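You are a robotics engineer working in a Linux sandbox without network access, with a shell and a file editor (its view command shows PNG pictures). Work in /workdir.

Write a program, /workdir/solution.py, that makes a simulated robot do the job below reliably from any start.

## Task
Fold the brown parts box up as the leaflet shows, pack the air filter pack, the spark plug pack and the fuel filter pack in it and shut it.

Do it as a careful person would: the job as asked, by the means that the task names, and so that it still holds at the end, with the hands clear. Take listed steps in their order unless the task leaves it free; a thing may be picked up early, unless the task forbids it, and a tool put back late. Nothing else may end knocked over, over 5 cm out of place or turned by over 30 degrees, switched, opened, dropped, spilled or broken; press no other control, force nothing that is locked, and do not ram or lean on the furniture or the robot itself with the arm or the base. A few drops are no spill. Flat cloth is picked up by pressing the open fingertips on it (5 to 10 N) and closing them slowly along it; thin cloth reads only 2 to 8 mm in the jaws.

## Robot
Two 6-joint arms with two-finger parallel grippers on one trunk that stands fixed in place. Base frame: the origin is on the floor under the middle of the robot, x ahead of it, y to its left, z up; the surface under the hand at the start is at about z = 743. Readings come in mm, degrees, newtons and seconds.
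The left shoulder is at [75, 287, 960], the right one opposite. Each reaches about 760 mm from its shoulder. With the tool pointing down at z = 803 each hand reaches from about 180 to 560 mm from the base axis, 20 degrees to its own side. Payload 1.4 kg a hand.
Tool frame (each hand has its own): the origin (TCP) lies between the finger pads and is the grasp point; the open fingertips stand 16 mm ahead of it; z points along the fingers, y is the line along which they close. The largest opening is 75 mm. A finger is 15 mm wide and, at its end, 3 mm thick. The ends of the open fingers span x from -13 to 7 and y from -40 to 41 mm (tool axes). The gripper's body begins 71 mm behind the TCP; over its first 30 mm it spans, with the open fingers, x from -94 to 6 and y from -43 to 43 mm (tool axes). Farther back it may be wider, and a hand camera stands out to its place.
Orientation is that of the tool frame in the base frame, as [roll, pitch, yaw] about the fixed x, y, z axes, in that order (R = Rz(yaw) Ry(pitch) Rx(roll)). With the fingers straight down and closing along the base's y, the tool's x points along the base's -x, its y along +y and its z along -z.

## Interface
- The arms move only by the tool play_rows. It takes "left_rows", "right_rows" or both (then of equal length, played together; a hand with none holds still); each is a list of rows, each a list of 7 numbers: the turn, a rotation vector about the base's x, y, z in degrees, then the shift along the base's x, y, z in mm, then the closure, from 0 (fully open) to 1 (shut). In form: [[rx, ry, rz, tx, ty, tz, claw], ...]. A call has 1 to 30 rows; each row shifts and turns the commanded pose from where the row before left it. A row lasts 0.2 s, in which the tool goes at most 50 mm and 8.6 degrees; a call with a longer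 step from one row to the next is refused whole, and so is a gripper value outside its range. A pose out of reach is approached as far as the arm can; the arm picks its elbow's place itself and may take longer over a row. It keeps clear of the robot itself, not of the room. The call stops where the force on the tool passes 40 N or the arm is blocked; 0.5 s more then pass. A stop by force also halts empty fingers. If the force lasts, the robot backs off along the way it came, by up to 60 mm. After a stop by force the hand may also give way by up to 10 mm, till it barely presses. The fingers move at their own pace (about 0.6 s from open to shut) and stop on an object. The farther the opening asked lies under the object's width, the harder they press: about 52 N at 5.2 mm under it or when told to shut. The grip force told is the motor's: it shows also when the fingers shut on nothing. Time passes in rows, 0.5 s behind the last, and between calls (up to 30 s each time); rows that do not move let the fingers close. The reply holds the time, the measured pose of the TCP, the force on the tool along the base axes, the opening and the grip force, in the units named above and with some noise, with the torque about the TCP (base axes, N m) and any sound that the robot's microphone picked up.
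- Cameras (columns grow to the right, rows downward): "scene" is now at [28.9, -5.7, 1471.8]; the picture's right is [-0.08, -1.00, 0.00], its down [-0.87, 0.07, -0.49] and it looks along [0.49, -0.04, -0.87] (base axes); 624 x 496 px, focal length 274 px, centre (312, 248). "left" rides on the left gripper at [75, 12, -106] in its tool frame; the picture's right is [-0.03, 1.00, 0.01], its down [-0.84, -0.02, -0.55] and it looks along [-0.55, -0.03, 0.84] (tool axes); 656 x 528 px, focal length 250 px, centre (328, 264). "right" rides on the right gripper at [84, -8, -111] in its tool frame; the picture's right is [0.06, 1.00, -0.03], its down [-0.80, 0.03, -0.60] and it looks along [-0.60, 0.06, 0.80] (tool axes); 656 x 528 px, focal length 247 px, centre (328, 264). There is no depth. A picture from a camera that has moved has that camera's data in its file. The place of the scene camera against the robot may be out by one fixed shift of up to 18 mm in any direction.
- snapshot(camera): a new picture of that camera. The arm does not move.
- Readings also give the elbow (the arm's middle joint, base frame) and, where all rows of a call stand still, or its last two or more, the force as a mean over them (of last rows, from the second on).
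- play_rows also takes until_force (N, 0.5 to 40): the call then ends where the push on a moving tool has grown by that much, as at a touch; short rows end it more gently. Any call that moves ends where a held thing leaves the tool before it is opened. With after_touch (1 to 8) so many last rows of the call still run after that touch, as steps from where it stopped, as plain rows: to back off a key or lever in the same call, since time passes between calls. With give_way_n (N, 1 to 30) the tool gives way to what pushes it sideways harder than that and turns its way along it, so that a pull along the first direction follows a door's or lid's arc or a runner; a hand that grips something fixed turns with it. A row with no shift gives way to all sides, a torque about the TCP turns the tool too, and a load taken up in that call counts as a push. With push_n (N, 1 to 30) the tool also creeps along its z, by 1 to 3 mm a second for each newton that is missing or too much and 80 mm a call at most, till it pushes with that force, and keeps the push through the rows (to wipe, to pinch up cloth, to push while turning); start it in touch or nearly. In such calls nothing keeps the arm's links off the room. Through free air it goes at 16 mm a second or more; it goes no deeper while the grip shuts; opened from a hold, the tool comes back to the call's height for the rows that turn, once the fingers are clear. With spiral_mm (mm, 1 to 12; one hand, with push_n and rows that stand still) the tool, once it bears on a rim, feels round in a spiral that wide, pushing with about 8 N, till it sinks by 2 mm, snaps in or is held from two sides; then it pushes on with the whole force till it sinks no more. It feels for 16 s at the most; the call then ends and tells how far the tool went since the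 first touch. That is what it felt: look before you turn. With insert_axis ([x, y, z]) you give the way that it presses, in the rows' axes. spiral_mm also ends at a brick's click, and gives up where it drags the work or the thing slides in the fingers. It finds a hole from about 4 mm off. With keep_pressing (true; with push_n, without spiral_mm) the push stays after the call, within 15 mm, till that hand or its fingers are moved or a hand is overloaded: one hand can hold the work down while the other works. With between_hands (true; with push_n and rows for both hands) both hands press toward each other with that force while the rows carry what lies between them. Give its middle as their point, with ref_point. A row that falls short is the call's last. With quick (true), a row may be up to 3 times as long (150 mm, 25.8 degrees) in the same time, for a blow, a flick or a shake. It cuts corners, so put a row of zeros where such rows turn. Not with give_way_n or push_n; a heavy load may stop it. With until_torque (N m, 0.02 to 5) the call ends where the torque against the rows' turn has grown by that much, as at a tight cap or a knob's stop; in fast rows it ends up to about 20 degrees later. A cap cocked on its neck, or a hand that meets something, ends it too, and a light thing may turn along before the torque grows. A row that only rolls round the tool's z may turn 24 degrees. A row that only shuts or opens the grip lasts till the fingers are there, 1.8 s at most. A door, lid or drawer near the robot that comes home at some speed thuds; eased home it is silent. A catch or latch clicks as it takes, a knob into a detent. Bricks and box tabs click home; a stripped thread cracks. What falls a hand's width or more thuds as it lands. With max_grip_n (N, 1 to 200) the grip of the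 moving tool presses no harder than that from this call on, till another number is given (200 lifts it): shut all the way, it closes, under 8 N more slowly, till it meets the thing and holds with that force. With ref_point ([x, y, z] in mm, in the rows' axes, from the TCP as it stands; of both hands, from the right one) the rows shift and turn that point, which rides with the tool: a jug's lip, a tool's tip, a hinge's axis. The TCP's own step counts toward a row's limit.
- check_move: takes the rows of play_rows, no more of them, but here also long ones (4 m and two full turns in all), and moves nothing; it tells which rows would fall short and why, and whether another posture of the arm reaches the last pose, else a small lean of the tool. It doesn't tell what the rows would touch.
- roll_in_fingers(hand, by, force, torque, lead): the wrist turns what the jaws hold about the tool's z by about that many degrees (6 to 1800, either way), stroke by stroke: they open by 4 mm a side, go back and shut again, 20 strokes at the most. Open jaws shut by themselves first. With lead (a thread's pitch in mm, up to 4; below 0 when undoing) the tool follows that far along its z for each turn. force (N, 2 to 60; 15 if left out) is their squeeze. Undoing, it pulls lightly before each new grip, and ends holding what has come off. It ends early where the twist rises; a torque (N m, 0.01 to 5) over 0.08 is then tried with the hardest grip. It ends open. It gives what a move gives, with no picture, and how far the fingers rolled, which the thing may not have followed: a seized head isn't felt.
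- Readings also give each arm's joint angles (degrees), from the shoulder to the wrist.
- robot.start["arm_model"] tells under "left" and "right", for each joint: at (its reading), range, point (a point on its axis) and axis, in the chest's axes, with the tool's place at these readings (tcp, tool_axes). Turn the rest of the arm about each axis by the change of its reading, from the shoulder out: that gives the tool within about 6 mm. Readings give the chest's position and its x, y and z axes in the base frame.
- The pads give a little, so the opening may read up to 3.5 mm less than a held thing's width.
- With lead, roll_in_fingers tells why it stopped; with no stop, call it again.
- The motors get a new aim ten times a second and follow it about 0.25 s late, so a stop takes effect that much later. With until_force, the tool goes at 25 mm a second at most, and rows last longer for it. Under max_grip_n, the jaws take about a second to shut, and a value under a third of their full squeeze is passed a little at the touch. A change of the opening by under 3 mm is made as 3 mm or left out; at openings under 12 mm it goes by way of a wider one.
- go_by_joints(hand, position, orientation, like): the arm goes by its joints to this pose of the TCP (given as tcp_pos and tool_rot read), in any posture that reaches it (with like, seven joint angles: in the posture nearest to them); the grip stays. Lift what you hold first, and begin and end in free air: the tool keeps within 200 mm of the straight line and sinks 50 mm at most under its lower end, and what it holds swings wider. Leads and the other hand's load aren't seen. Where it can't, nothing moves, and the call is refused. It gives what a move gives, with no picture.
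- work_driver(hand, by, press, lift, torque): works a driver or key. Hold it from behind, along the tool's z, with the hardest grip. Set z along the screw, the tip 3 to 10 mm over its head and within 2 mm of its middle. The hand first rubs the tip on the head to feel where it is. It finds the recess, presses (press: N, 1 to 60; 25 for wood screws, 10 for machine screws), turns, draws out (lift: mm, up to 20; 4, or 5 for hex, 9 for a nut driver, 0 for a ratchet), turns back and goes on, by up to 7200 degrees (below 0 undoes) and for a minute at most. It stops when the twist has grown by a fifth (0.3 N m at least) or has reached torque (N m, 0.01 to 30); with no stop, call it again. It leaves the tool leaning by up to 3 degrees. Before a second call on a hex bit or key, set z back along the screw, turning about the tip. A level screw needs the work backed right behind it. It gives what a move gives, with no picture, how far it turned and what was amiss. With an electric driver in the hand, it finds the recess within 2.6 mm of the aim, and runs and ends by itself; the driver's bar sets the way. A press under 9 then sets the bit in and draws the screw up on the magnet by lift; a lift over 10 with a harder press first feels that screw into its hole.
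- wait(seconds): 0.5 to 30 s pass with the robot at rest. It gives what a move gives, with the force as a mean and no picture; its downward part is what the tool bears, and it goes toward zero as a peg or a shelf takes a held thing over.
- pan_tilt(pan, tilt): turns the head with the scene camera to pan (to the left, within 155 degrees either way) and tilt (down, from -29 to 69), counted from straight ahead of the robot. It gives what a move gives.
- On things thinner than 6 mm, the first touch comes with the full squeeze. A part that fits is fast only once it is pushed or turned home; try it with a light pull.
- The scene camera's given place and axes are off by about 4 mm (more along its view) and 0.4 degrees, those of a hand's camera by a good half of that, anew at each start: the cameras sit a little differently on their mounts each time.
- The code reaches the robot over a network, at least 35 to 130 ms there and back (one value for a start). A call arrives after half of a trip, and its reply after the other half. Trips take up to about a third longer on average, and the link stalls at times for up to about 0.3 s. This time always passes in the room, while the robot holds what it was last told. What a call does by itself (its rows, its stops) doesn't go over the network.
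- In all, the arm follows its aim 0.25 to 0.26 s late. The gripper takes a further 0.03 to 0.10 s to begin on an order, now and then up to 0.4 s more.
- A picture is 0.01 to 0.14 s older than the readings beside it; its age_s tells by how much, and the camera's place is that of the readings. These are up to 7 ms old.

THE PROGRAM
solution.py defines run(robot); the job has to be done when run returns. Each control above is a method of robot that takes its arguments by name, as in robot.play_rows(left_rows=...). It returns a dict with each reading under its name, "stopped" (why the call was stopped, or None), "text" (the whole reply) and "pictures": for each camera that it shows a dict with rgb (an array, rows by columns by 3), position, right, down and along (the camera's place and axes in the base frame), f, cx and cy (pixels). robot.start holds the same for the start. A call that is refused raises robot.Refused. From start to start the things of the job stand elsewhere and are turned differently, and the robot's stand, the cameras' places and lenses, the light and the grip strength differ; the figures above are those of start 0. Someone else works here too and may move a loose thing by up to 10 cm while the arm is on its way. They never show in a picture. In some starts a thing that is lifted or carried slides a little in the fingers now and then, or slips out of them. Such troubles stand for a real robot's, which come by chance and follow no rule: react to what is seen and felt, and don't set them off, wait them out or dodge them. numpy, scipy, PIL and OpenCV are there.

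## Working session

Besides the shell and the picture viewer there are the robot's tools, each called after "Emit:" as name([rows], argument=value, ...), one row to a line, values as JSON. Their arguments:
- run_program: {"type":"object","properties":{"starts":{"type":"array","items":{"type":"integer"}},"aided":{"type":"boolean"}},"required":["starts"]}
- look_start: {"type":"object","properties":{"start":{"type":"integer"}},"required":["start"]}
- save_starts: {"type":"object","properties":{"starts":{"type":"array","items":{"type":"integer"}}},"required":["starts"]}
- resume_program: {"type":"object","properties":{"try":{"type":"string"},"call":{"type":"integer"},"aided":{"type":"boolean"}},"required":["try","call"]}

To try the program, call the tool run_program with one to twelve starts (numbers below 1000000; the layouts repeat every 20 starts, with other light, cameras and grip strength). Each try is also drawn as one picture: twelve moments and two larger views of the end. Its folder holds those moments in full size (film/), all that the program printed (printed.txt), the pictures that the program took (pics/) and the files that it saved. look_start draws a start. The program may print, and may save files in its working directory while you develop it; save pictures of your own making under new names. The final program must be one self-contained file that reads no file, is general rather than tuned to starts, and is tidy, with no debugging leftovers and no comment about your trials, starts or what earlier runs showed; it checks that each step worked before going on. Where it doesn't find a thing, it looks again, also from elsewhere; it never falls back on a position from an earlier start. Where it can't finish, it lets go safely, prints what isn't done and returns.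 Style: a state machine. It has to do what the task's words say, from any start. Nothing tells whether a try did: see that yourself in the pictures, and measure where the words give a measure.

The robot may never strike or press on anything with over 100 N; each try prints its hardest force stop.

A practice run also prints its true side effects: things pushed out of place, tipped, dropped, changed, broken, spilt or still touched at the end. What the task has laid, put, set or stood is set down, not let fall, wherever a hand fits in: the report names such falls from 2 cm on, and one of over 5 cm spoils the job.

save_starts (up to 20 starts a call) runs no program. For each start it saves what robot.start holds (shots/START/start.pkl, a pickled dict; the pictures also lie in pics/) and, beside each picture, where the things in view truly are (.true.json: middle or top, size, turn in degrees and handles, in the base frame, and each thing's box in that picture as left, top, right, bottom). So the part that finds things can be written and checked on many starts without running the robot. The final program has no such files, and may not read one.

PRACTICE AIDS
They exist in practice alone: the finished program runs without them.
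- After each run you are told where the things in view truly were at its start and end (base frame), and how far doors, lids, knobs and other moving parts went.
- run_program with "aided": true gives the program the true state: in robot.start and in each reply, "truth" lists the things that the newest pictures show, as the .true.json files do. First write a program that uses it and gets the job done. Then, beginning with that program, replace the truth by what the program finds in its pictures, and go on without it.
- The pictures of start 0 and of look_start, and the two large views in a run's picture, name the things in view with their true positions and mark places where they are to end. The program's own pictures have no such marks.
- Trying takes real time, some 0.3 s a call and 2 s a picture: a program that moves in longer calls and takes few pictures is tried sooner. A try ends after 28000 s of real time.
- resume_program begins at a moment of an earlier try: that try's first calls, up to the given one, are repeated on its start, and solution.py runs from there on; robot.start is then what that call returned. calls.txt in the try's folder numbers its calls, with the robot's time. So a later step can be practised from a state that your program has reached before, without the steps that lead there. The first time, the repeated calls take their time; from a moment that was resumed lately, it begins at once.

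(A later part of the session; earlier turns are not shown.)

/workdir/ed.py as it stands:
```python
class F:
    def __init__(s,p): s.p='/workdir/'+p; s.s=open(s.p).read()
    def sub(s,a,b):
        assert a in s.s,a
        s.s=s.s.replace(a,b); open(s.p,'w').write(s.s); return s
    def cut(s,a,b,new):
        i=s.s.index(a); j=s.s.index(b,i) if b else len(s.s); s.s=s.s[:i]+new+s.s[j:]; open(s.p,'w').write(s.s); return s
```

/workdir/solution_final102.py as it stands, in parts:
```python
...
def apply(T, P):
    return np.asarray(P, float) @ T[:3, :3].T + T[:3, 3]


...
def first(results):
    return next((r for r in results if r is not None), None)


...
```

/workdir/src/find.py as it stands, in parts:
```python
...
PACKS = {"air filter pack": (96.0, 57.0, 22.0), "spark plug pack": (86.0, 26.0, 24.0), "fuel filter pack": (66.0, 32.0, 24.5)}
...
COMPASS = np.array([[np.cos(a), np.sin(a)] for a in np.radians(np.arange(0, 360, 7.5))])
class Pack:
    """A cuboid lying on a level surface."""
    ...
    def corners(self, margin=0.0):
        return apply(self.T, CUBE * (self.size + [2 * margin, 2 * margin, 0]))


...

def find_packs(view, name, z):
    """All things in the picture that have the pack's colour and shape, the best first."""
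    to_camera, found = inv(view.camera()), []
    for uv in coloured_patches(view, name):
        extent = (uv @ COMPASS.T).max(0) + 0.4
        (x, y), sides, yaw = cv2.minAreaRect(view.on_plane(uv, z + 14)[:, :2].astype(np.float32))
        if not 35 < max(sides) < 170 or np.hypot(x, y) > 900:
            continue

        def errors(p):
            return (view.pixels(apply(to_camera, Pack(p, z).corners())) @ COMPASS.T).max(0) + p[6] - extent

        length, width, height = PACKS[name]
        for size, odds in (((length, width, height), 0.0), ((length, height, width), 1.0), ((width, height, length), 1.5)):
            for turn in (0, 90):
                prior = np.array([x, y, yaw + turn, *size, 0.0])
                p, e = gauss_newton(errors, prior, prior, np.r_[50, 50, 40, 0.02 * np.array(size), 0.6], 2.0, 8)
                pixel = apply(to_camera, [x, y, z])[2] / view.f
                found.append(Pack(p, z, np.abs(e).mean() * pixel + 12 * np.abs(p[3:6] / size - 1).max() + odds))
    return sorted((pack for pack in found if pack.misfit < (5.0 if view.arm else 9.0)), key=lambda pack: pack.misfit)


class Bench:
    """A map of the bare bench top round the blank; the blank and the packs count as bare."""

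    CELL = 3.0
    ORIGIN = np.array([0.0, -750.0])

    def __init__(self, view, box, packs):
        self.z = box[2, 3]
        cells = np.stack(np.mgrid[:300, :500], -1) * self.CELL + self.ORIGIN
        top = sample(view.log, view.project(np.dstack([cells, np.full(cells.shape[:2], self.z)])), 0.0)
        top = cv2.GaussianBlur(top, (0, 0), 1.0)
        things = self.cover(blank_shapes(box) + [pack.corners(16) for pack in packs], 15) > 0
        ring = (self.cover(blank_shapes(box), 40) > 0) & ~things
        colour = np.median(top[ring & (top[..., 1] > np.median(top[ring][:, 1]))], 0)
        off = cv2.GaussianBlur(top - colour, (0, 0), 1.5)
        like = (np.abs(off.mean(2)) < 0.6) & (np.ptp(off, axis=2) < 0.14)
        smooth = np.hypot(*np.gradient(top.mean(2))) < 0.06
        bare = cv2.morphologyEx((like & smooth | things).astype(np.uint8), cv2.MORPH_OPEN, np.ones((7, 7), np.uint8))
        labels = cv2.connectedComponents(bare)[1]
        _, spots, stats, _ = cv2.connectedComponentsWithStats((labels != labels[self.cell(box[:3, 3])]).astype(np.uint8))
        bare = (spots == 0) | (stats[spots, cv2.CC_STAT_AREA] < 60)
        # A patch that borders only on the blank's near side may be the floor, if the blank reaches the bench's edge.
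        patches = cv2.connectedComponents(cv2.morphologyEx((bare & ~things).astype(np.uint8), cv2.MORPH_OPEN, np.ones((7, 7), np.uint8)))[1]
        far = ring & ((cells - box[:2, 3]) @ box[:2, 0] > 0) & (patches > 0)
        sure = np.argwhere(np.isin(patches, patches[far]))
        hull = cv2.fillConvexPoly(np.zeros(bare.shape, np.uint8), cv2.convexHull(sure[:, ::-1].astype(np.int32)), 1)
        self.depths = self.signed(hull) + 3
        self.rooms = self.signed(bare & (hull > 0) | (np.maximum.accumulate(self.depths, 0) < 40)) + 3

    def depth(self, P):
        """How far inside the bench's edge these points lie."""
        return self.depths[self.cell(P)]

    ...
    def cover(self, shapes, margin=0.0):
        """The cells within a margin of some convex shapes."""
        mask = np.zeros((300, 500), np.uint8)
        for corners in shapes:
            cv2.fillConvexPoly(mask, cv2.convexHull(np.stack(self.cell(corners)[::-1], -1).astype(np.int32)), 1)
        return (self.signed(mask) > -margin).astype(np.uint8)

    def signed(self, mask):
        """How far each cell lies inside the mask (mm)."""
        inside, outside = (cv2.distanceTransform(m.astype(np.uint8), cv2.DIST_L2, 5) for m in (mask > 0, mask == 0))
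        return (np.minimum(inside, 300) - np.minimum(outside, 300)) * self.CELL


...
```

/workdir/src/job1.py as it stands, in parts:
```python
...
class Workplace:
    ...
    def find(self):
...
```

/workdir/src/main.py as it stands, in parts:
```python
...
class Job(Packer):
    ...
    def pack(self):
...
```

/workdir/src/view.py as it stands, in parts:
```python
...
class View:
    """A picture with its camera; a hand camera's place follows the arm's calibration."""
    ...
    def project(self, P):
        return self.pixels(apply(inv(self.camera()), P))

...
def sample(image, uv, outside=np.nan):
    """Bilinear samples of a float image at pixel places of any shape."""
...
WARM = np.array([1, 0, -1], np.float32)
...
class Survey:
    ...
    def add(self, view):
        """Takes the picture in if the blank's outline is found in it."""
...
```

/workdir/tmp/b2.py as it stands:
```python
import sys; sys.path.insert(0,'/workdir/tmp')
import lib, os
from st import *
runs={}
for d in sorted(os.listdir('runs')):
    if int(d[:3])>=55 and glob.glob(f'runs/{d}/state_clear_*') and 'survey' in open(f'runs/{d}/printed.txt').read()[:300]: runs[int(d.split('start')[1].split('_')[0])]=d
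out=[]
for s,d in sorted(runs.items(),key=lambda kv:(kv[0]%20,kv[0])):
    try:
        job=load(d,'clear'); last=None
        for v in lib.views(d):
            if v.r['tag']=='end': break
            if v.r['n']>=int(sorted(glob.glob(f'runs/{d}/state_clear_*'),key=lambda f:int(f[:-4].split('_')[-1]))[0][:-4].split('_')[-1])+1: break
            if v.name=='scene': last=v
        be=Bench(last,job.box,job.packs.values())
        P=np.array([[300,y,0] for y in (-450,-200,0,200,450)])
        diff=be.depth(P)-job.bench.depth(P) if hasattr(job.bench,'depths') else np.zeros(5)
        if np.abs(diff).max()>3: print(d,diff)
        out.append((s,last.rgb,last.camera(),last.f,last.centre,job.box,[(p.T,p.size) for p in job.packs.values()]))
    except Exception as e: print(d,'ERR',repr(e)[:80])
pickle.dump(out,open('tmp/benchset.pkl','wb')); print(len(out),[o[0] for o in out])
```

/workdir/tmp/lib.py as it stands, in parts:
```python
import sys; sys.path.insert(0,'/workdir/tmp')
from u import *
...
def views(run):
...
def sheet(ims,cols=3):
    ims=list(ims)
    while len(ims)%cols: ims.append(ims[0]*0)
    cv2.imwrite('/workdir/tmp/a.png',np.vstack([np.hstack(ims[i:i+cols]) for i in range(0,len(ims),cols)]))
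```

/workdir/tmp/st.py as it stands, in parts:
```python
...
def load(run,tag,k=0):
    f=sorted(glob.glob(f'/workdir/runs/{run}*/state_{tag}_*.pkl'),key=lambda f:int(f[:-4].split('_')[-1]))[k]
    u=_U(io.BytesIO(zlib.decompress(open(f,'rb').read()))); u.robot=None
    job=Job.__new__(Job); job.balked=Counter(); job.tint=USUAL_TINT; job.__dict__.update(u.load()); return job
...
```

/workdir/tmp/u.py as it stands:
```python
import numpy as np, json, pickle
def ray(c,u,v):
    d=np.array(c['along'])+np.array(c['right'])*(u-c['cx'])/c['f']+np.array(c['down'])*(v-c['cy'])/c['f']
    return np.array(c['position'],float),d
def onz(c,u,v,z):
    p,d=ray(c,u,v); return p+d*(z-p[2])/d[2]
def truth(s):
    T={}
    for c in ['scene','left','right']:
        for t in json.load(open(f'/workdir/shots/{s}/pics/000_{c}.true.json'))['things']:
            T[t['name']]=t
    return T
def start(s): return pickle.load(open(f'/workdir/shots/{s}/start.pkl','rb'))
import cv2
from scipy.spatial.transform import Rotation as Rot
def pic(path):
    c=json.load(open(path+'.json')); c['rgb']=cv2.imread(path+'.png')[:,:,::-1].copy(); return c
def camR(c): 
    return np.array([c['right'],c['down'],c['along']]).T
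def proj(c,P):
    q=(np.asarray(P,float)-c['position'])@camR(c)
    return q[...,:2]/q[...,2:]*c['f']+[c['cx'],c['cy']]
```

```bash
cd /workdir && cat > tmp/b3.py <<'E'
import sys; sys.path.insert(0,'/workdir/tmp')
from lib import *
D=pickle.load(open('tmp/benchset.pkl','rb'))
want=list(map(int,sys.argv[1:])); ims=[]
for s,rgb,C,f,c,box,packs in D:
    if want and s not in want: continue
    v=View.__new__(View); v.rgb=rgb; v.log=np.log(rgb.astype(np.float32)+6); v.f=f; v.centre=c; v.arm=None; v.camera=lambda C=C:C
    ps=[]
    for T,size in packs: p=Pack([0,0,0,*size],0); p.T=T; ps.append(p)
    be=Bench(v,box,ps)
    cells=np.stack(np.mgrid[:300,:500],-1)*3+be.ORIGIN
    m=sample(rgb[...,::-1].astype(np.float32),v.project(np.dstack([cells,np.full((300,500),be.z)])),0.0); m=np.clip(m*200/np.percentile(m,95),0,255).astype(np.uint8)
    m[np.abs(be.depths-3)<4]=(255,255,0); m=m[40:200][::-1,::-1].copy()
    m=cv2.resize(m,(400,128),interpolation=cv2.INTER_AREA)
    cv2.putText(m,str(s),(2,14),0,.5,(0,255,0),1); ims.append(m)
sheet(ims,4)
E
timeout 300 python3 tmp/b3.py 40 60 80 100 120 103 203 83 6 106 109 89 32 72 33 113 119 79 59 39 101 102 84 85 87 108 90 131 94 115 96 97 118 95 2 4
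```

```text
(no output)
```

View /workdir/tmp/a.png

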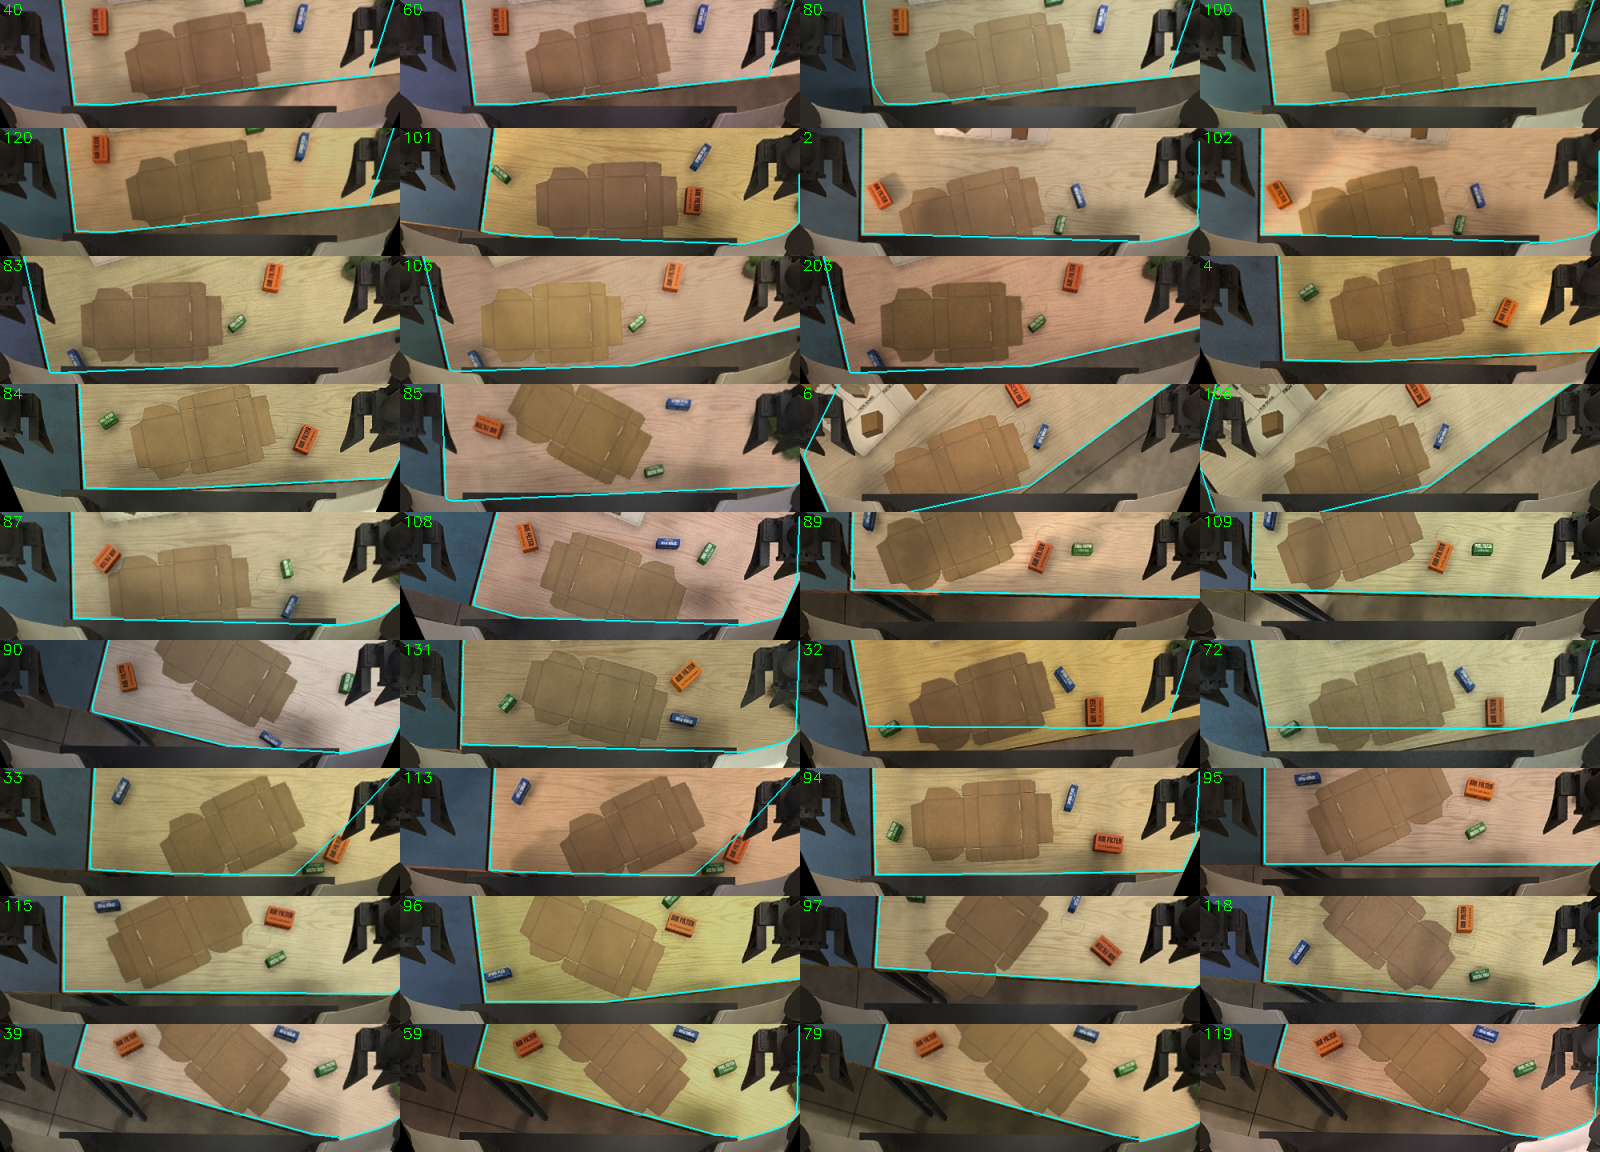

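```bash
cd /workdir && python3 - <<'E'
from ed import F
f=F('src/find.py').cut('''        # A patch that borders only''','''    def depth(''','''        hull = self.extent(bare & ~things, ring & ((cells - box[:2, 3]) @ box[:2, 0] > 0), ~bare & (sample(view.gripper.astype(np.float32), uv, 1.0) == 0))
        self.depths = self.signed(hull) + 3
        self.rooms = self.signed(bare & hull | (np.maximum.accumulate(self.depths, 0) < 40)) + 3

    @staticmethod
    def extent(bare, sure, other):
        """The hull of the bare patches that have sure cells, and of those that nothing parts from them, as the edge does the floor."""
        def hull(mask):
            return cv2.fillConvexPoly(np.zeros(mask.shape, np.uint8), cv2.convexHull(np.argwhere(mask)[:, ::-1].astype(np.int32)), 1) > 0

        count, patches = cv2.connectedComponents(cv2.morphologyEx(bare.astype(np.uint8), cv2.MORPH_OPEN, np.ones((5, 5), np.uint8)))
        top = hull(np.isin(patches, patches[sure]) & (patches > 0))
        for k in range(1, count):
            wider = hull(top | (patches == k))
            if (wider & ~top & other).sum() < 60:
                top = wider
        return top

''')
f.sub('''        top = sample(view.log, view.project(np.dstack([cells, np.full(cells.shape[:2], self.z)])), 0.0)
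        top = cv2.GaussianBlur(top, (0, 0), 1.0)
''','''        uv = view.project(np.dstack([cells, np.full(cells.shape[:2], self.z)]))
        top = cv2.GaussianBlur(sample(view.log, uv, 0.0), (0, 0), 1.0)
''')
F('tmp/b2.py').sub("out.append((s,last.rgb,","out.append((s,last.rgb,last.gripper,")
F('tmp/b3.py').sub("for s,rgb,C","for s,rgb,g,C").sub("v.arm=None;","v.arm=None; v.gripper=g;")
E
timeout 550 python3 tmp/b2.py | cut -c1-100 | head -40; timeout 300 python3 tmp/b3.py 40 60 80 100 120 103 203 83 6 106 109 89 32 72 33 113 119 79 59 39
```

```text
076_start40 [-24.6 -56.9 -39.  -15.    0. ]
079_start60 [-18.6 -43.7 -36.  -13.2   0. ]
094_start100 [-18.6 -45.5 -42.  -16.2   0. ]
076_start42 [3.  4.8 6.  6.  0. ]
094_start103 [  0.    0.  -18.5 -50.4 -88.7]
056_start6 [  0.    0.  -13.2  -8.   -2.5]
060_start26 [  0.    0.  -15.6 -10.8  -3.6]
079_start46 [  0.    0.  -15.6  -9.   -3. ]
082_start66 [  0.    0.  -12.   -7.8  -3. ]
087_start86 [  0.   -0.6 -15.  -10.2  -3. ]
107_start106 [  0.    0.  -15.5 -24.  -34.1]
097_start126 [  0.    0.  -13.2  -8.4  -3.6]
107_start109 [-15.  -30.  -39.  -54.  -24.6]
076_start32 [ -0.6 -21.6 -39.  -21.    0. ]
094_start52 [  0.  -21.5 -39.  -24.    0. ]
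083_start72 [ -0.6 -21.  -37.2 -22.8   0. ]
087_start92 [ -1.2 -23.9 -39.6 -24.    0. ]
068_start33 [-116.4   -9.6   -6.     0.     0. ]
079_start53 [-113.4   -9.    -3.     0.     0. ]
083_start73 [-115.2  -12.    -6.     0.     0. ]
087_start93 [-114.6   -9.    -3.    -1.2    0. ]
107_start113 [-122.4  -15.    -9.    -3.     0. ]
107_start119 [ -9.  -61.9 -69.5 -41.3  -9. ]
93 [40, 60, 80, 100, 120, 41, 61, 81, 101, 2, 22, 42, 62, 82, 102, 43, 83, 103, 203, 4, 24, 44, 64, 
```

View /workdir/tmp/a.png

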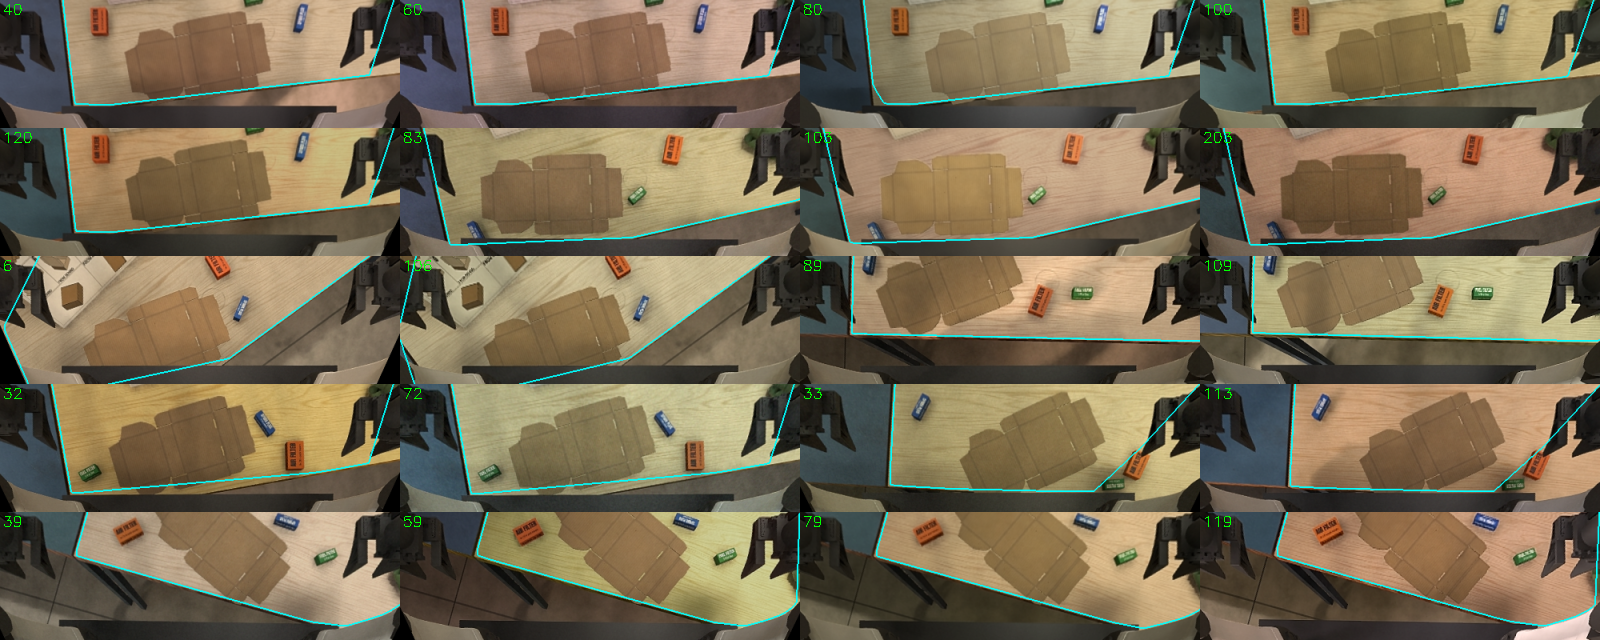

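```bash
cd /workdir && python3 - <<'E'
from ed import F
F('src/find.py').sub('''        hull = self.extent(bare & ~things, ring & ((cells - box[:2, 3]) @ box[:2, 0] > 0), ~bare & (sample(view.gripper.astype(np.float32), uv, 1.0) == 0))
''','''        shown = bare & ~things | (self.cover([pack.corners() for pack in packs]) > 0)
        hull = self.extent(shown, ring & ((cells - box[:2, 3]) @ box[:2, 0] > 0), ~bare & (sample(view.gripper.astype(np.float32), uv, 1.0) == 0))
''')
E
timeout 550 python3 tmp/b2.py | cut -c1-100 | grep -v -E "start(40|60|100|6|26|46|66|86|126) " | head -40
cat > tmp/j1.py <<'E'
# collect scene views with folded wings and parked hands
import sys; sys.path.insert(0,'/workdir/tmp')
from lib import *
import os
out=[]
for d in sorted(os.listdir('runs')):
    if int(d[:3])<70 or not os.path.exists(f'runs/{d}/views.pkl'): continue
    R=pickle.load(open(f'runs/{d}/views.pkl','rb'))
    def good(r):
        t=r['true']
        return r['cam']=='scene' and t and t.get('front',0)>80 and t.get('inner',0)>80 and all(abs(T[1,3])>380 for T,_,_ in r['hands'].values()) and t['back']>8 and np.linalg.norm((r['box'][:3,3]-r['truth']['brown parts box']['centre'])[:2])<30
    if not any(map(good,R)): continue
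    seen=set()
    try:
      for v in views(d):
        r=v.r
        if good(r):
            npk=sum(np.linalg.norm(np.array(r['truth'][k]['centre'])[:2]-r['box'][:2,3])<90 for k in PACKS if k in r['truth'])
            key=(round(r['true']['back']/8),round(r['true']['lid']/8),round(r['true']['wing+']/40),npk)
            if key in seen: continue
            seen.add(key); out.append((d,r['n'],cv2.imencode('.png',v.rgb)[1],cv2.imencode('.png',v.gripper)[1],{k:r[k] for k in r if k!='gripper'},v.tint,npk))
    except AssertionError: print('skip',d)
pickle.dump(out,open('tmp/lidset.pkl','wb'))
print(len(out)); print([(o[0][:3]+o[0][9:],int(o[4]['true']['back']),int(o[4]['true']['lid']),int(o[6])) for o in out])
E
timeout 550 python3 tmp/j1.py
```

```text
076_start42 [3.  7.8 9.  9.  0. ]
094_start103 [  0.    0.  -18.5 -50.4 -88.7]
107_start106 [  0.    0.  -15.5 -24.  -34.1]
107_start109 [-15.  -30.  -39.  -54.  -24.6]
076_start32 [ -0.6 -21.6 -39.  -21.    0. ]
094_start52 [  0.  -21.5 -39.  -24.    0. ]
083_start72 [ -0.6 -21.  -37.2 -22.8   0. ]
087_start92 [ -1.2 -23.9 -39.6 -24.    0. ]
068_start33 [-116.4   -9.6   -6.     0.     0. ]
079_start53 [-113.4   -9.    -3.     0.     0. ]
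083_start73 [-115.2  -12.    -6.     0.     0. ]
087_start93 [-114.6   -9.    -3.    -1.2    0. ]
107_start113 [-122.4  -15.    -9.    -3.     0. ]
107_start119 [ -9.  -61.9 -69.5 -41.3  -9. ]
93 [40, 60, 80, 100, 120, 41, 61, 81, 101, 2, 22, 42, 62, 82, 102, 43, 83, 103, 203, 4, 24, 44, 64, Traceback (most recent call last):
  File "/workdir/tmp/j1.py", line 12, in <module>
    if not any(map(good,R)): continue
           ~~~^^^^^^^^^^^^^
  File "/workdir/tmp/j1.py", line 11, in good
    return r['cam']=='scene' and t and t.get('front',0)>80 and t.get('inner',0)>80 and all(abs(T[1,3])>380 for T,_,_ in r['hands'].values()) and t['back']>8 and np.linalg.norm((r['box'][:3,3]-r['truth']['brown parts box']['centre'])[:2])<30
                                                                                                                                                 ~^^^^^^^^
KeyError: 'back'
```

```bash
cd /workdir && python3 - <<'E'
from ed import F
F('src/find.py').sub('''            if (wider & ~top & other).sum() < 60:
''','''            if (wider & ~top & other & (cv2.dilate((patches == k).astype(np.uint8), np.ones((21, 21), np.uint8)) > 0)).sum() < 30:
''')
F('tmp/j1.py').sub("t['back']>8","t.get('back',0)>8 and 'lid' in t and 'wing+' in t and 'brown parts box' in r['truth']")
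E
timeout 550 python3 tmp/b2.py | cut -c1-100 | grep -v -E "start(6|26|46|66|86|126) " | head -40; timeout 500 python3 tmp/j1.py
```

```text
076_start40 [-21.  -52.1 -34.2 -12.    3.6]
079_start60 [-12.6 -39.5 -31.8  -9.    4.8]
083_start80 [6.  6.  6.  5.4 5.4]
094_start100 [-12.6 -41.3 -36.  -12.    3. ]
097_start120 [6.  4.8 4.8 4.8 4.8]
079_start41 [1.8 3.  3.  6.  4.8]
082_start61 [3.  5.4 6.  3.6 6. ]
083_start81 [1.8 3.  3.  6.  3. ]
094_start101 [3.  3.6 4.8 3.6 3. ]
055_start2 [3. 6. 6. 6. 0.]
060_start22 [7.2 9.  6.6 7.2 0. ]
076_start42 [3.  7.8 9.  9.  0. ]
082_start62 [3. 9. 6. 9. 0.]
094_start82 [3. 6. 6. 6. 0.]
107_start102 [3.  8.4 9.  9.  0. ]
079_start43 [4.2 4.2 3.  3.  3. ]
083_start83 [4.2 3.6 3.6 6.  3. ]
094_start103 [5.4 5.4 4.8 4.7 4.1]
107_start203 [3.6 4.2 3.6 6.  3. ]
060_start4 [3. 3. 3. 0. 6.]
068_start24 [5.4 3.  6.  0.  3. ]
079_start44 [3.6 3.6 3.  0.  3. ]
082_start64 [3.  3.6 6.  0.  3. ]
087_start84 [3. 3. 6. 0. 3.]
079_start45 [3.  4.8 3.6 3.  3. ]
082_start65 [3.  3.  3.6 6.  3. ]
087_start85 [4.2 3.  3.  3.  6. ]
107_start106 [  3.6   3.  -10.2 -13.2 -16.2]
079_start47 [3. 3. 6. 3. 3.]
082_start67 [3. 6. 3. 6. 3.]
087_start87 [3. 6. 3. 6. 3.]
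056_start8 [0.  0.  0.  0.  5.4]
058_start28 [3.  6.  5.4 3.  4.2]
079_start48 [3.  5.4 6.  4.8 3.6]
082_start68 [3.  3.  3.  3.  4.2]
087_start88 [3.  6.  6.  3.  4.8]
107_start108 [3.  6.  6.  3.  3.6]
055_start9 [3. 6. 3. 6. 9.]
079_start49 [6. 6. 6. 6. 9.]
082_start69 [6. 6. 6. 9. 9.]
173
[('07530', 86, 81, 3), ('07530', 87, 94, 3), ('07631', 86, 82, 3), ('07631', 87, 94, 3), ('07632', 86, 82, 3), ('07632', 87, 93, 3), ('07634', 86, 82, 3), ('07634', 87, 94, 3), ('07639', 86, 82, 3), ('07639', 87, 93, 3), ('07640', 48, 45, 3), ('07640', 51, 56, 3), ('07642', 86, 81, 3), ('07642', 87, 94, 3), ('07941', 86, 83, 3), ('07941', 87, 94, 3), ('07947', 86, 82, 3), ('07947', 87, 94, 3), ('07948', 86, 82, 3), ('07948', 87, 94, 3), ('07949', 86, 81, 3), ('07949', 87, 94, 3), ('07953', 86, 81, 3), ('07953', 87, 93, 3), ('07956', 86, 81, 3), ('07956', 88, 94, 3), ('07960', 86, 81, 3), ('07960', 87, 94, 3), ('08262', 86, 81, 3), ('08262', 87, 94, 3), ('08264', 86, 81, 3), ('08264', 87, 94, 3), ('08265', 86, 82, 3), ('08265', 87, 93, 3), ('08266', 86, 81, 3), ('08266', 88, 93, 3), ('08267', 86, 82, 3), ('08267', 87, 94, 3), ('08268', 86, 82, 3), ('08268', 87, 94, 3), ('08269', 86, 80, 3), ('08269', 87, 93, 3), ('08270', 86, 83, 3), ('08270', 87, 94, 3), ('08271', 86, 83, 3), ('08271', 87, 94, 3), ('08278', 86, 82, 3), ('08278', 87, 94, 3), ('08372', 86, 83, 3), ('08372', 87, 94, 3), ('08373', 86, 81, 3), ('08373', 87, 93, 3), ('08374', 86, 82, 3), ('08374', 87, 94, 3), ('08375', 86, 82, 3), ('08375', 87, 93, 3), ('08376', 86, 82, 3), ('08376', 87, 94, 3), ('08377', 86, 82, 3), ('08377', 87, 94, 3), ('08380', 86, 82, 3), ('08380', 87, 94, 3), ('08381', 86, 82, 3), ('08381', 87, 94, 3), ('08383', 86, 80, 3), ('08383', 87, 93, 3), ('08394', 86, 81, 3), ('08394', 87, 93, 3), ('08395',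 86, 82, 3), ('08395', 88, 93, 3), ('08784', 86, 82, 3), ('08784', 87, 94, 3), ('08785', 86, 83, 3), ('08785', 87, 94, 3), ('08786', 86, 82, 3), ('08786', 87, 94, 3), ('08787', 86, 81, 3), ('08787', 87, 94, 3), ('08788', 86, 82, 3), ('08788', 87, 94, 3), ('08789', 86, 81, 3), ('08789', 87, 93, 3), ('08790', 86, 82, 3), ('08790', 87, 94, 3), ('08791', 86, 81, 3), ('08791', 87, 94, 3), ('08792', 86, 79, 3), ('08792', 87, 85, 3), ('08796', 86, 83, 3), ('08796', 87, 94, 3), ('08797', 86, 81, 3), ('08797', 87, 94, 3), ('09292', 86, 79, 3), ('09292', 87, 94, 3), ('09392', 86, 82, 3), ('09392', 87, 94, 3), ('094100', 86, 81, 3), ('094100', 87, 94, 3), ('094101', 86, 82, 3), ('094101', 88, 93, 3), ('094103', 86, 82, 3), ('094103', 87, 94, 3), ('09450', 86, 82, 3), ('09450', 87, 94, 3), ('09451', 86, 82, 3), ('09451', 87, 94, 3), ('09452', 86, 81, 3), ('09452', 87, 94, 3), ('09454', 86, 81, 3), ('09454', 87, 94, 3), ('09455', 86, 82, 3), ('09455', 87, 94, 3), ('09457', 86, 82, 3), ('09457', 87, 94, 3), ('09482', 86, 80, 3), ('09482', 87, 93, 3), ('09498', 86, 82, 3), ('09498', 88, 94, 3), ('09559', 86, 82, 3), ('09559', 88, 94, 3), ('105120', 90, 0, 0), ('106120', 33, 0, 0), ('106120', 33, 0, 1), ('106120', 33, 0, 2), ('106120', 33, 0, 3), ('106120', 86, 81, 3), ('106120', 87, 94, 3), ('107102', 90, 0, 0), ('107102', 32, 0, 0), ('107102', 32, 0, 1), ('107102', 32, 0, 2), ('107102', 32, 0, 3), ('107106', 90, 0, 0), ('107106', 31, 0, 0), ('107106', 31, 0, 1), ('107106', 31, 0, 2), ('107106', 31, 0, 3), ('107108', 35, 0, 0), ('107108', 33, 0, 0), ('107108', 32, 0, 1), ('107108', 32, 0, 2), ('107108', 32, 0, 3), ('107108', 86, 82, 3), ('107108', 88, 94, 3), ('107109', 34, 0, 0), ('107109', 29, 0, 0), ('107109', 29, 0, 1), ('107109', 29, 0, 2), ('107109', 29, 0, 3), ('107109', 86, 82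, 3), ('107109', 87, 93, 3), ('107113', 35, 0, 0), ('107113', 30, 0, 0), ('107113', 30, 0, 1), ('107113', 30, 0, 2), ('107113', 30, 0, 3), ('107113', 86, 82, 3), ('107113', 87, 94, 3), ('107115', 35, 0, 0), ('107115', 32, 0, 0), ('107115', 32, 0, 1), ('107115', 32, 0, 2), ('107118', 34, 1, 0), ('107118', 30, 1, 0), ('107118', 30, 1, 1), ('107118', 30, 1, 2), ('107118', 30, 1, 3), ('107118', 86, 82, 3), ('107118', 87, 93, 3), ('107203', 34, 0, 0), ('107203', 29, 0, 0), ('107203', 29, 0, 1), ('107203', 29, 0, 2)]
```

```bash
cd /workdir && python3 - <<'E'
from ed import F
f=F('src/find.py').cut('''        shown = bare''','''    def depth(''','''        far_side = ring & ((cells - box[:2, 3]) @ box[:2, 0] > 0)
        seen = sample(view.gripper.astype(np.float32), uv, 1.0) == 0
        hull = convex(self.one_top(bare & ~things, far_side, seen & ~bare) | self.cover([pack.corners(-5) for pack in packs]))
        self.depths = self.signed(hull) + 3
        self.rooms = self.signed(bare & hull | (np.maximum.accumulate(self.depths, 0) < 40)) + 3

    @staticmethod
    def one_top(bare, sure, other):
        """The bare patches that have sure cells, and those that nothing parts from them as the bench's edge does the floor."""
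        count, patches = cv2.connectedComponents(cv2.morphologyEx(bare.astype(np.uint8), cv2.MORPH_OPEN, np.ones((3, 3), np.uint8)))
        top = np.isin(patches, patches[sure]) & (patches > 0)
        for k in range(1, count):
            if (convex(top | (patches == k)) & ~convex(top) & other).sum() < 60:
                top |= patches == k
        return top

''')
f.sub('''class Bench:
''','''def convex(mask):
    return cv2.fillConvexPoly(np.zeros(mask.shape, np.uint8), cv2.convexHull(np.argwhere(mask)[:, ::-1].astype(np.int32)), 1) > 0


class Bench:
''')
E
timeout 550 python3 tmp/b2.py | cut -c1-100 | grep -v -E "start(6|26|46|66|86|126) " | head -40; timeout 300 python3 tmp/b3.py 40 60 80 100 120 103 203 83 6 106 109 89 32 72 33 113 119 79 59 42
```

```text
076_start40 [-24.6 -56.9 -39.  -15.    0. ]
079_start60 [-18.6 -43.7 -36.  -13.2   0. ]
094_start100 [-18.6 -45.5 -42.  -16.2   0. ]
079_start43 [ 0.   0.  17.8 50.8 90.9]
094_start103 [  0.    0.  -18.5 -50.4 -88.7]
107_start203 [  0.    0.6  20.3  57.9 101.7]
107_start106 [  0.    0.  -10.2 -14.4 -19.8]
107_start109 [-15.  -30.  -39.  -54.  -24.6]
076_start32 [ -0.6 -17.4 -33.  -12.    0. ]
094_start52 [  0.   -9.  -15.6   0.    0. ]
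083_start72 [ -0.6  -9.  -15.   -1.2   0. ]
087_start92 [ -1.2 -18.5 -33.  -12.    0. ]
068_start33 [-33.1  -9.6  -6.    0.    0. ]
079_start53 [-34.3  -9.   -3.    0.    0. ]
083_start73 [-31.9 -12.   -6.    0.    0. ]
087_start93 [-37.3  -9.   -3.   -1.2   0. ]
107_start113 [-39.1 -15.   -9.   -3.    0. ]
107_start119 [ -9.  -61.9 -69.5 -41.3  -9. ]
93 [40, 60, 80, 100, 120, 41, 61, 81, 101, 2, 22, 42, 62, 82, 102, 43, 83, 103, 203, 4, 24, 44, 64, 
```

View /workdir/tmp/a.png

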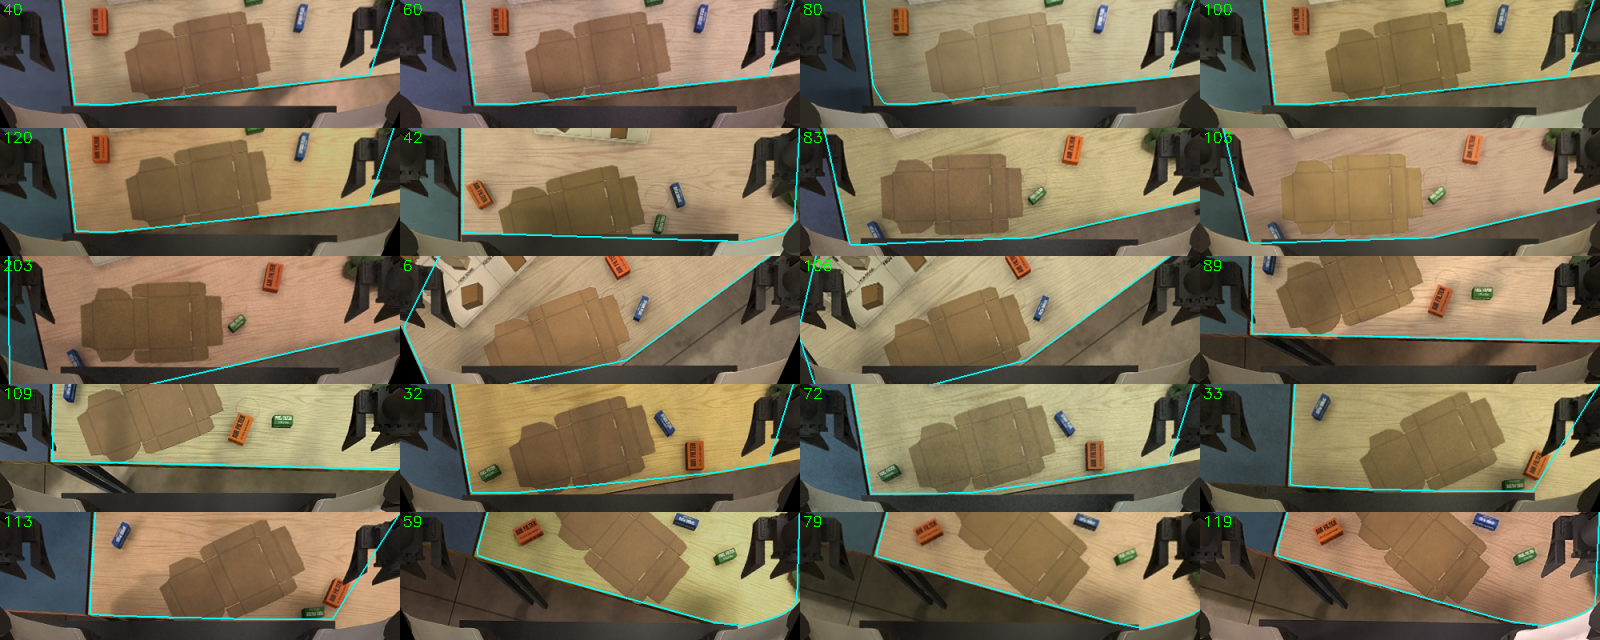

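```bash
cd /workdir && cat > tmp/d1.py <<'E'
import sys; sys.path.insert(0,'/workdir/tmp')
from lib import *
rows=[]
for run in sys.argv[1:]:
    n=0
    for v in views(run):
        r=v.r
        if r['tag'] or not all(k in r['truth'] for k in PACKS): continue
        if v.arm and not (r['hands'][v.name][0][2,3]>930 or abs(r['hands'][v.name][0][1,3])>330): continue
        if r['angles']['front']>0 and r['angles']['flap']<40 and run[:3]=='107': continue
        n+=1
        if n>60: break
        for name in PACKS:
            for p in find_packs(v,name,r['box'][2,3])[:3]:
                if p.misfit>5: continue
                true=np.linalg.norm(p.T[:2,3]-r['truth'][name]['centre'][:2])<30
                g=np.stack(np.meshgrid(np.linspace(-.42,.42,24),np.linspace(-.35,.35,10),[1.]),-1).reshape(-1,3)*p.size
                top=sample(v.log,v.project(apply(p.T,g)))
                dark=np.nanmin(top,1) if np.isfinite(top).any() else np.zeros(1)
                pr=np.nanpercentile(dark,92)-np.nanpercentile(dark,35)
                uv=v.project(p.corners()); c=uv.mean(0); ext=(uv-c)@COMPASS.T
                H=cv2.convexHull(v.project(p.corners(12)).astype(np.float32))[:,0]; ring=np.vstack([np.linspace(a,b,6) for a,b in zip(H,np.roll(H,1,0))])
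                w=sample(v.log,ring)@WARM
                rows.append((name[:4],v.name[0]=='s',true,p.misfit,pr,np.mean(w>0.25),run,r['n'],p.T[0,3],p.T[1,3]))
pickle.dump(rows,open('tmp/d1.pkl','wb'))
for name in ('air ','spar','fuel'):
  for sc in (True,False):
    for t in (True,False):
        A=np.array([x[3:6] for x in rows if x[:3]==(name,sc,t)])
        if len(A): print(name,'scene' if sc else 'hand',t,len(A),*[np.nanpercentile(A[:,k],[0,10,50,90,100]) for k in range(3)])
E
timeout 570 python3 tmp/d1.py 107_start203 079_start43 107_start113 107_start106 107_start109 094_start101 2>&1 | grep -v -i warn
```

```text
  dark=np.nanmin(top,1) if np.isfinite(top).any() else np.zeros(1)
air  scene True 346 [0.58 0.79 1.18 3.06 4.95] [0.15 0.31 0.45 0.73 0.88] [0.47 0.89 1.   1.   1.  ]
air  scene False 19 [2.66 2.88 4.03 4.32 4.68] [0.41 0.43 0.49 0.88 1.17] [1. 1. 1. 1. 1.]
air  hand True 54 [0.28 0.47 0.91 2.63 4.98] [0.18 0.21 0.46 0.76 1.56] [0.72 0.93 1.   1.   1.  ]
air  hand False 3 [1.53 1.55 1.63 3.76 4.3 ] [0.33 0.33 0.34 0.34 0.34] [1. 1. 1. 1. 1.]
spar scene True 399 [0.89 1.15 2.17 4.5  4.97] [0.61 0.75 0.93 1.05 1.13] [0.58 0.67 1.   1.   1.  ]
spar scene False 42 [1.96 2.65 3.81 4.58 4.81] [0.04 0.05 0.06 0.08 0.45] [0.   0.   0.22 0.38 0.75]
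spar hand True 42 [0.46 0.54 1.21 2.47 3.66] [0.48 0.57 0.86 1.2  1.25] [0.67 0.7  1.   1.   1.  ]
fuel scene True 338 [0.94 1.31 2.55 3.45 4.82] [0.45 0.56 0.73 0.88 0.97] [0.53 0.94 1.   1.   1.  ]
fuel scene False 19 [2.04 2.91 3.55 4.21 4.96] [0.08 0.09 0.13 0.3  1.01] [0.42 0.54 0.64 0.98 1.  ]
fuel hand True 47 [0.28 0.42 1.45 3.12 4.15] [0.64 0.75 1.06 1.22 1.43] [0.64 0.86 1.   1.   1.  ]
```

```bash
cd /workdir && python3 - <<'E'
from ed import F
f=F('src/find.py').sub('''def find_packs(view, name, z):
    """All things in the picture that have the pack's colour and shape, the best first."""
''','''def printed(view, pack):
    """Whether lettering shows on a pack's top."""
    top = np.array([[x, y, 1] for x in np.linspace(-0.4, 0.4, 24) for y in np.linspace(-0.3, 0.3, 10)]) * pack.size
    return np.ptp(np.percentile(sample(view.log, view.project(apply(pack.T, top)), 0.0).mean(1), (10, 90))) > 0.25


def find_packs(view, name, z):
    """All things in the picture that have the pack's colour and shape, the best first."""
''').sub('''                found.append(Pack(p, z, np.abs(e).mean() * pixel + 12 * np.abs(p[3:6] / size - 1).max() + odds))
''','''                plain = 0.0 if printed(view, Pack(p, z)) else 2.5
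                found.append(Pack(p, z, np.abs(e).mean() * pixel + 12 * np.abs(p[3:6] / size - 1).max() + odds + plain))
''')
F('tmp/d1.py').sub("pr=np.nanpercentile(dark,92)-np.nanpercentile(dark,35)","pr=np.ptp(np.percentile(sample(v.log,v.project(apply(p.T,np.array([[x, y, 1] for x in np.linspace(-0.4, 0.4, 24) for y in np.linspace(-0.3, 0.3, 10)])*p.size)),0.0).mean(1),(10,90)))").sub("p.misfit>5","p.misfit>7")
E
timeout 570 python3 tmp/d1.py 107_start203 079_start43 107_start113 107_start106  2>&1 | grep -v -i -E "warn|nanmin"
```

```text
air  scene True 378 [0.58 0.9  1.36 5.79 6.99] [0.32 0.41 0.68 1.   1.5 ] [0.47 0.89 1.   1.   1.  ]
air  scene False 21 [2.66 3.34 4.68 6.9  6.94] [0.39 0.41 0.55 1.11 1.36] [0.67 1.   1.   1.   1.  ]
air  hand True 38 [0.59 0.68 1.14 3.92 4.98] [0.57 0.67 0.85 1.08 1.21] [0.72 0.91 1.   1.   1.  ]
spar scene True 395 [0.89 1.41 3.57 5.31 6.97] [0.59 0.69 0.81 0.87 1.14] [0.53 0.64 0.89 1.   1.  ]
spar scene False 15 [3.75 4.3  5.48 6.66 6.79] [0.06 0.06 0.07 0.29 0.31] [0.   0.   0.   0.53 0.75]
spar hand True 27 [0.46 0.54 1.57 2.77 3.66] [0.77 0.82 0.87 0.95 1.  ] [0.67 0.69 1.   1.   1.  ]
fuel scene True 324 [0.95 1.85 2.94 6.01 6.86] [0.58 0.72 0.81 0.98 2.16] [0.28 0.72 1.   1.   1.  ]
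fuel scene False 10 [3.55 3.78 5.42 5.69 5.84] [0.09 0.13 0.29 0.71 0.82] [0.56 0.56 0.62 0.97 1.  ]
fuel hand True 32 [0.37 0.54 1.34 2.74 3.53] [0.83 0.91 1.03 1.18 1.2 ] [0.64 0.79 1.   1.   1.  ]
```

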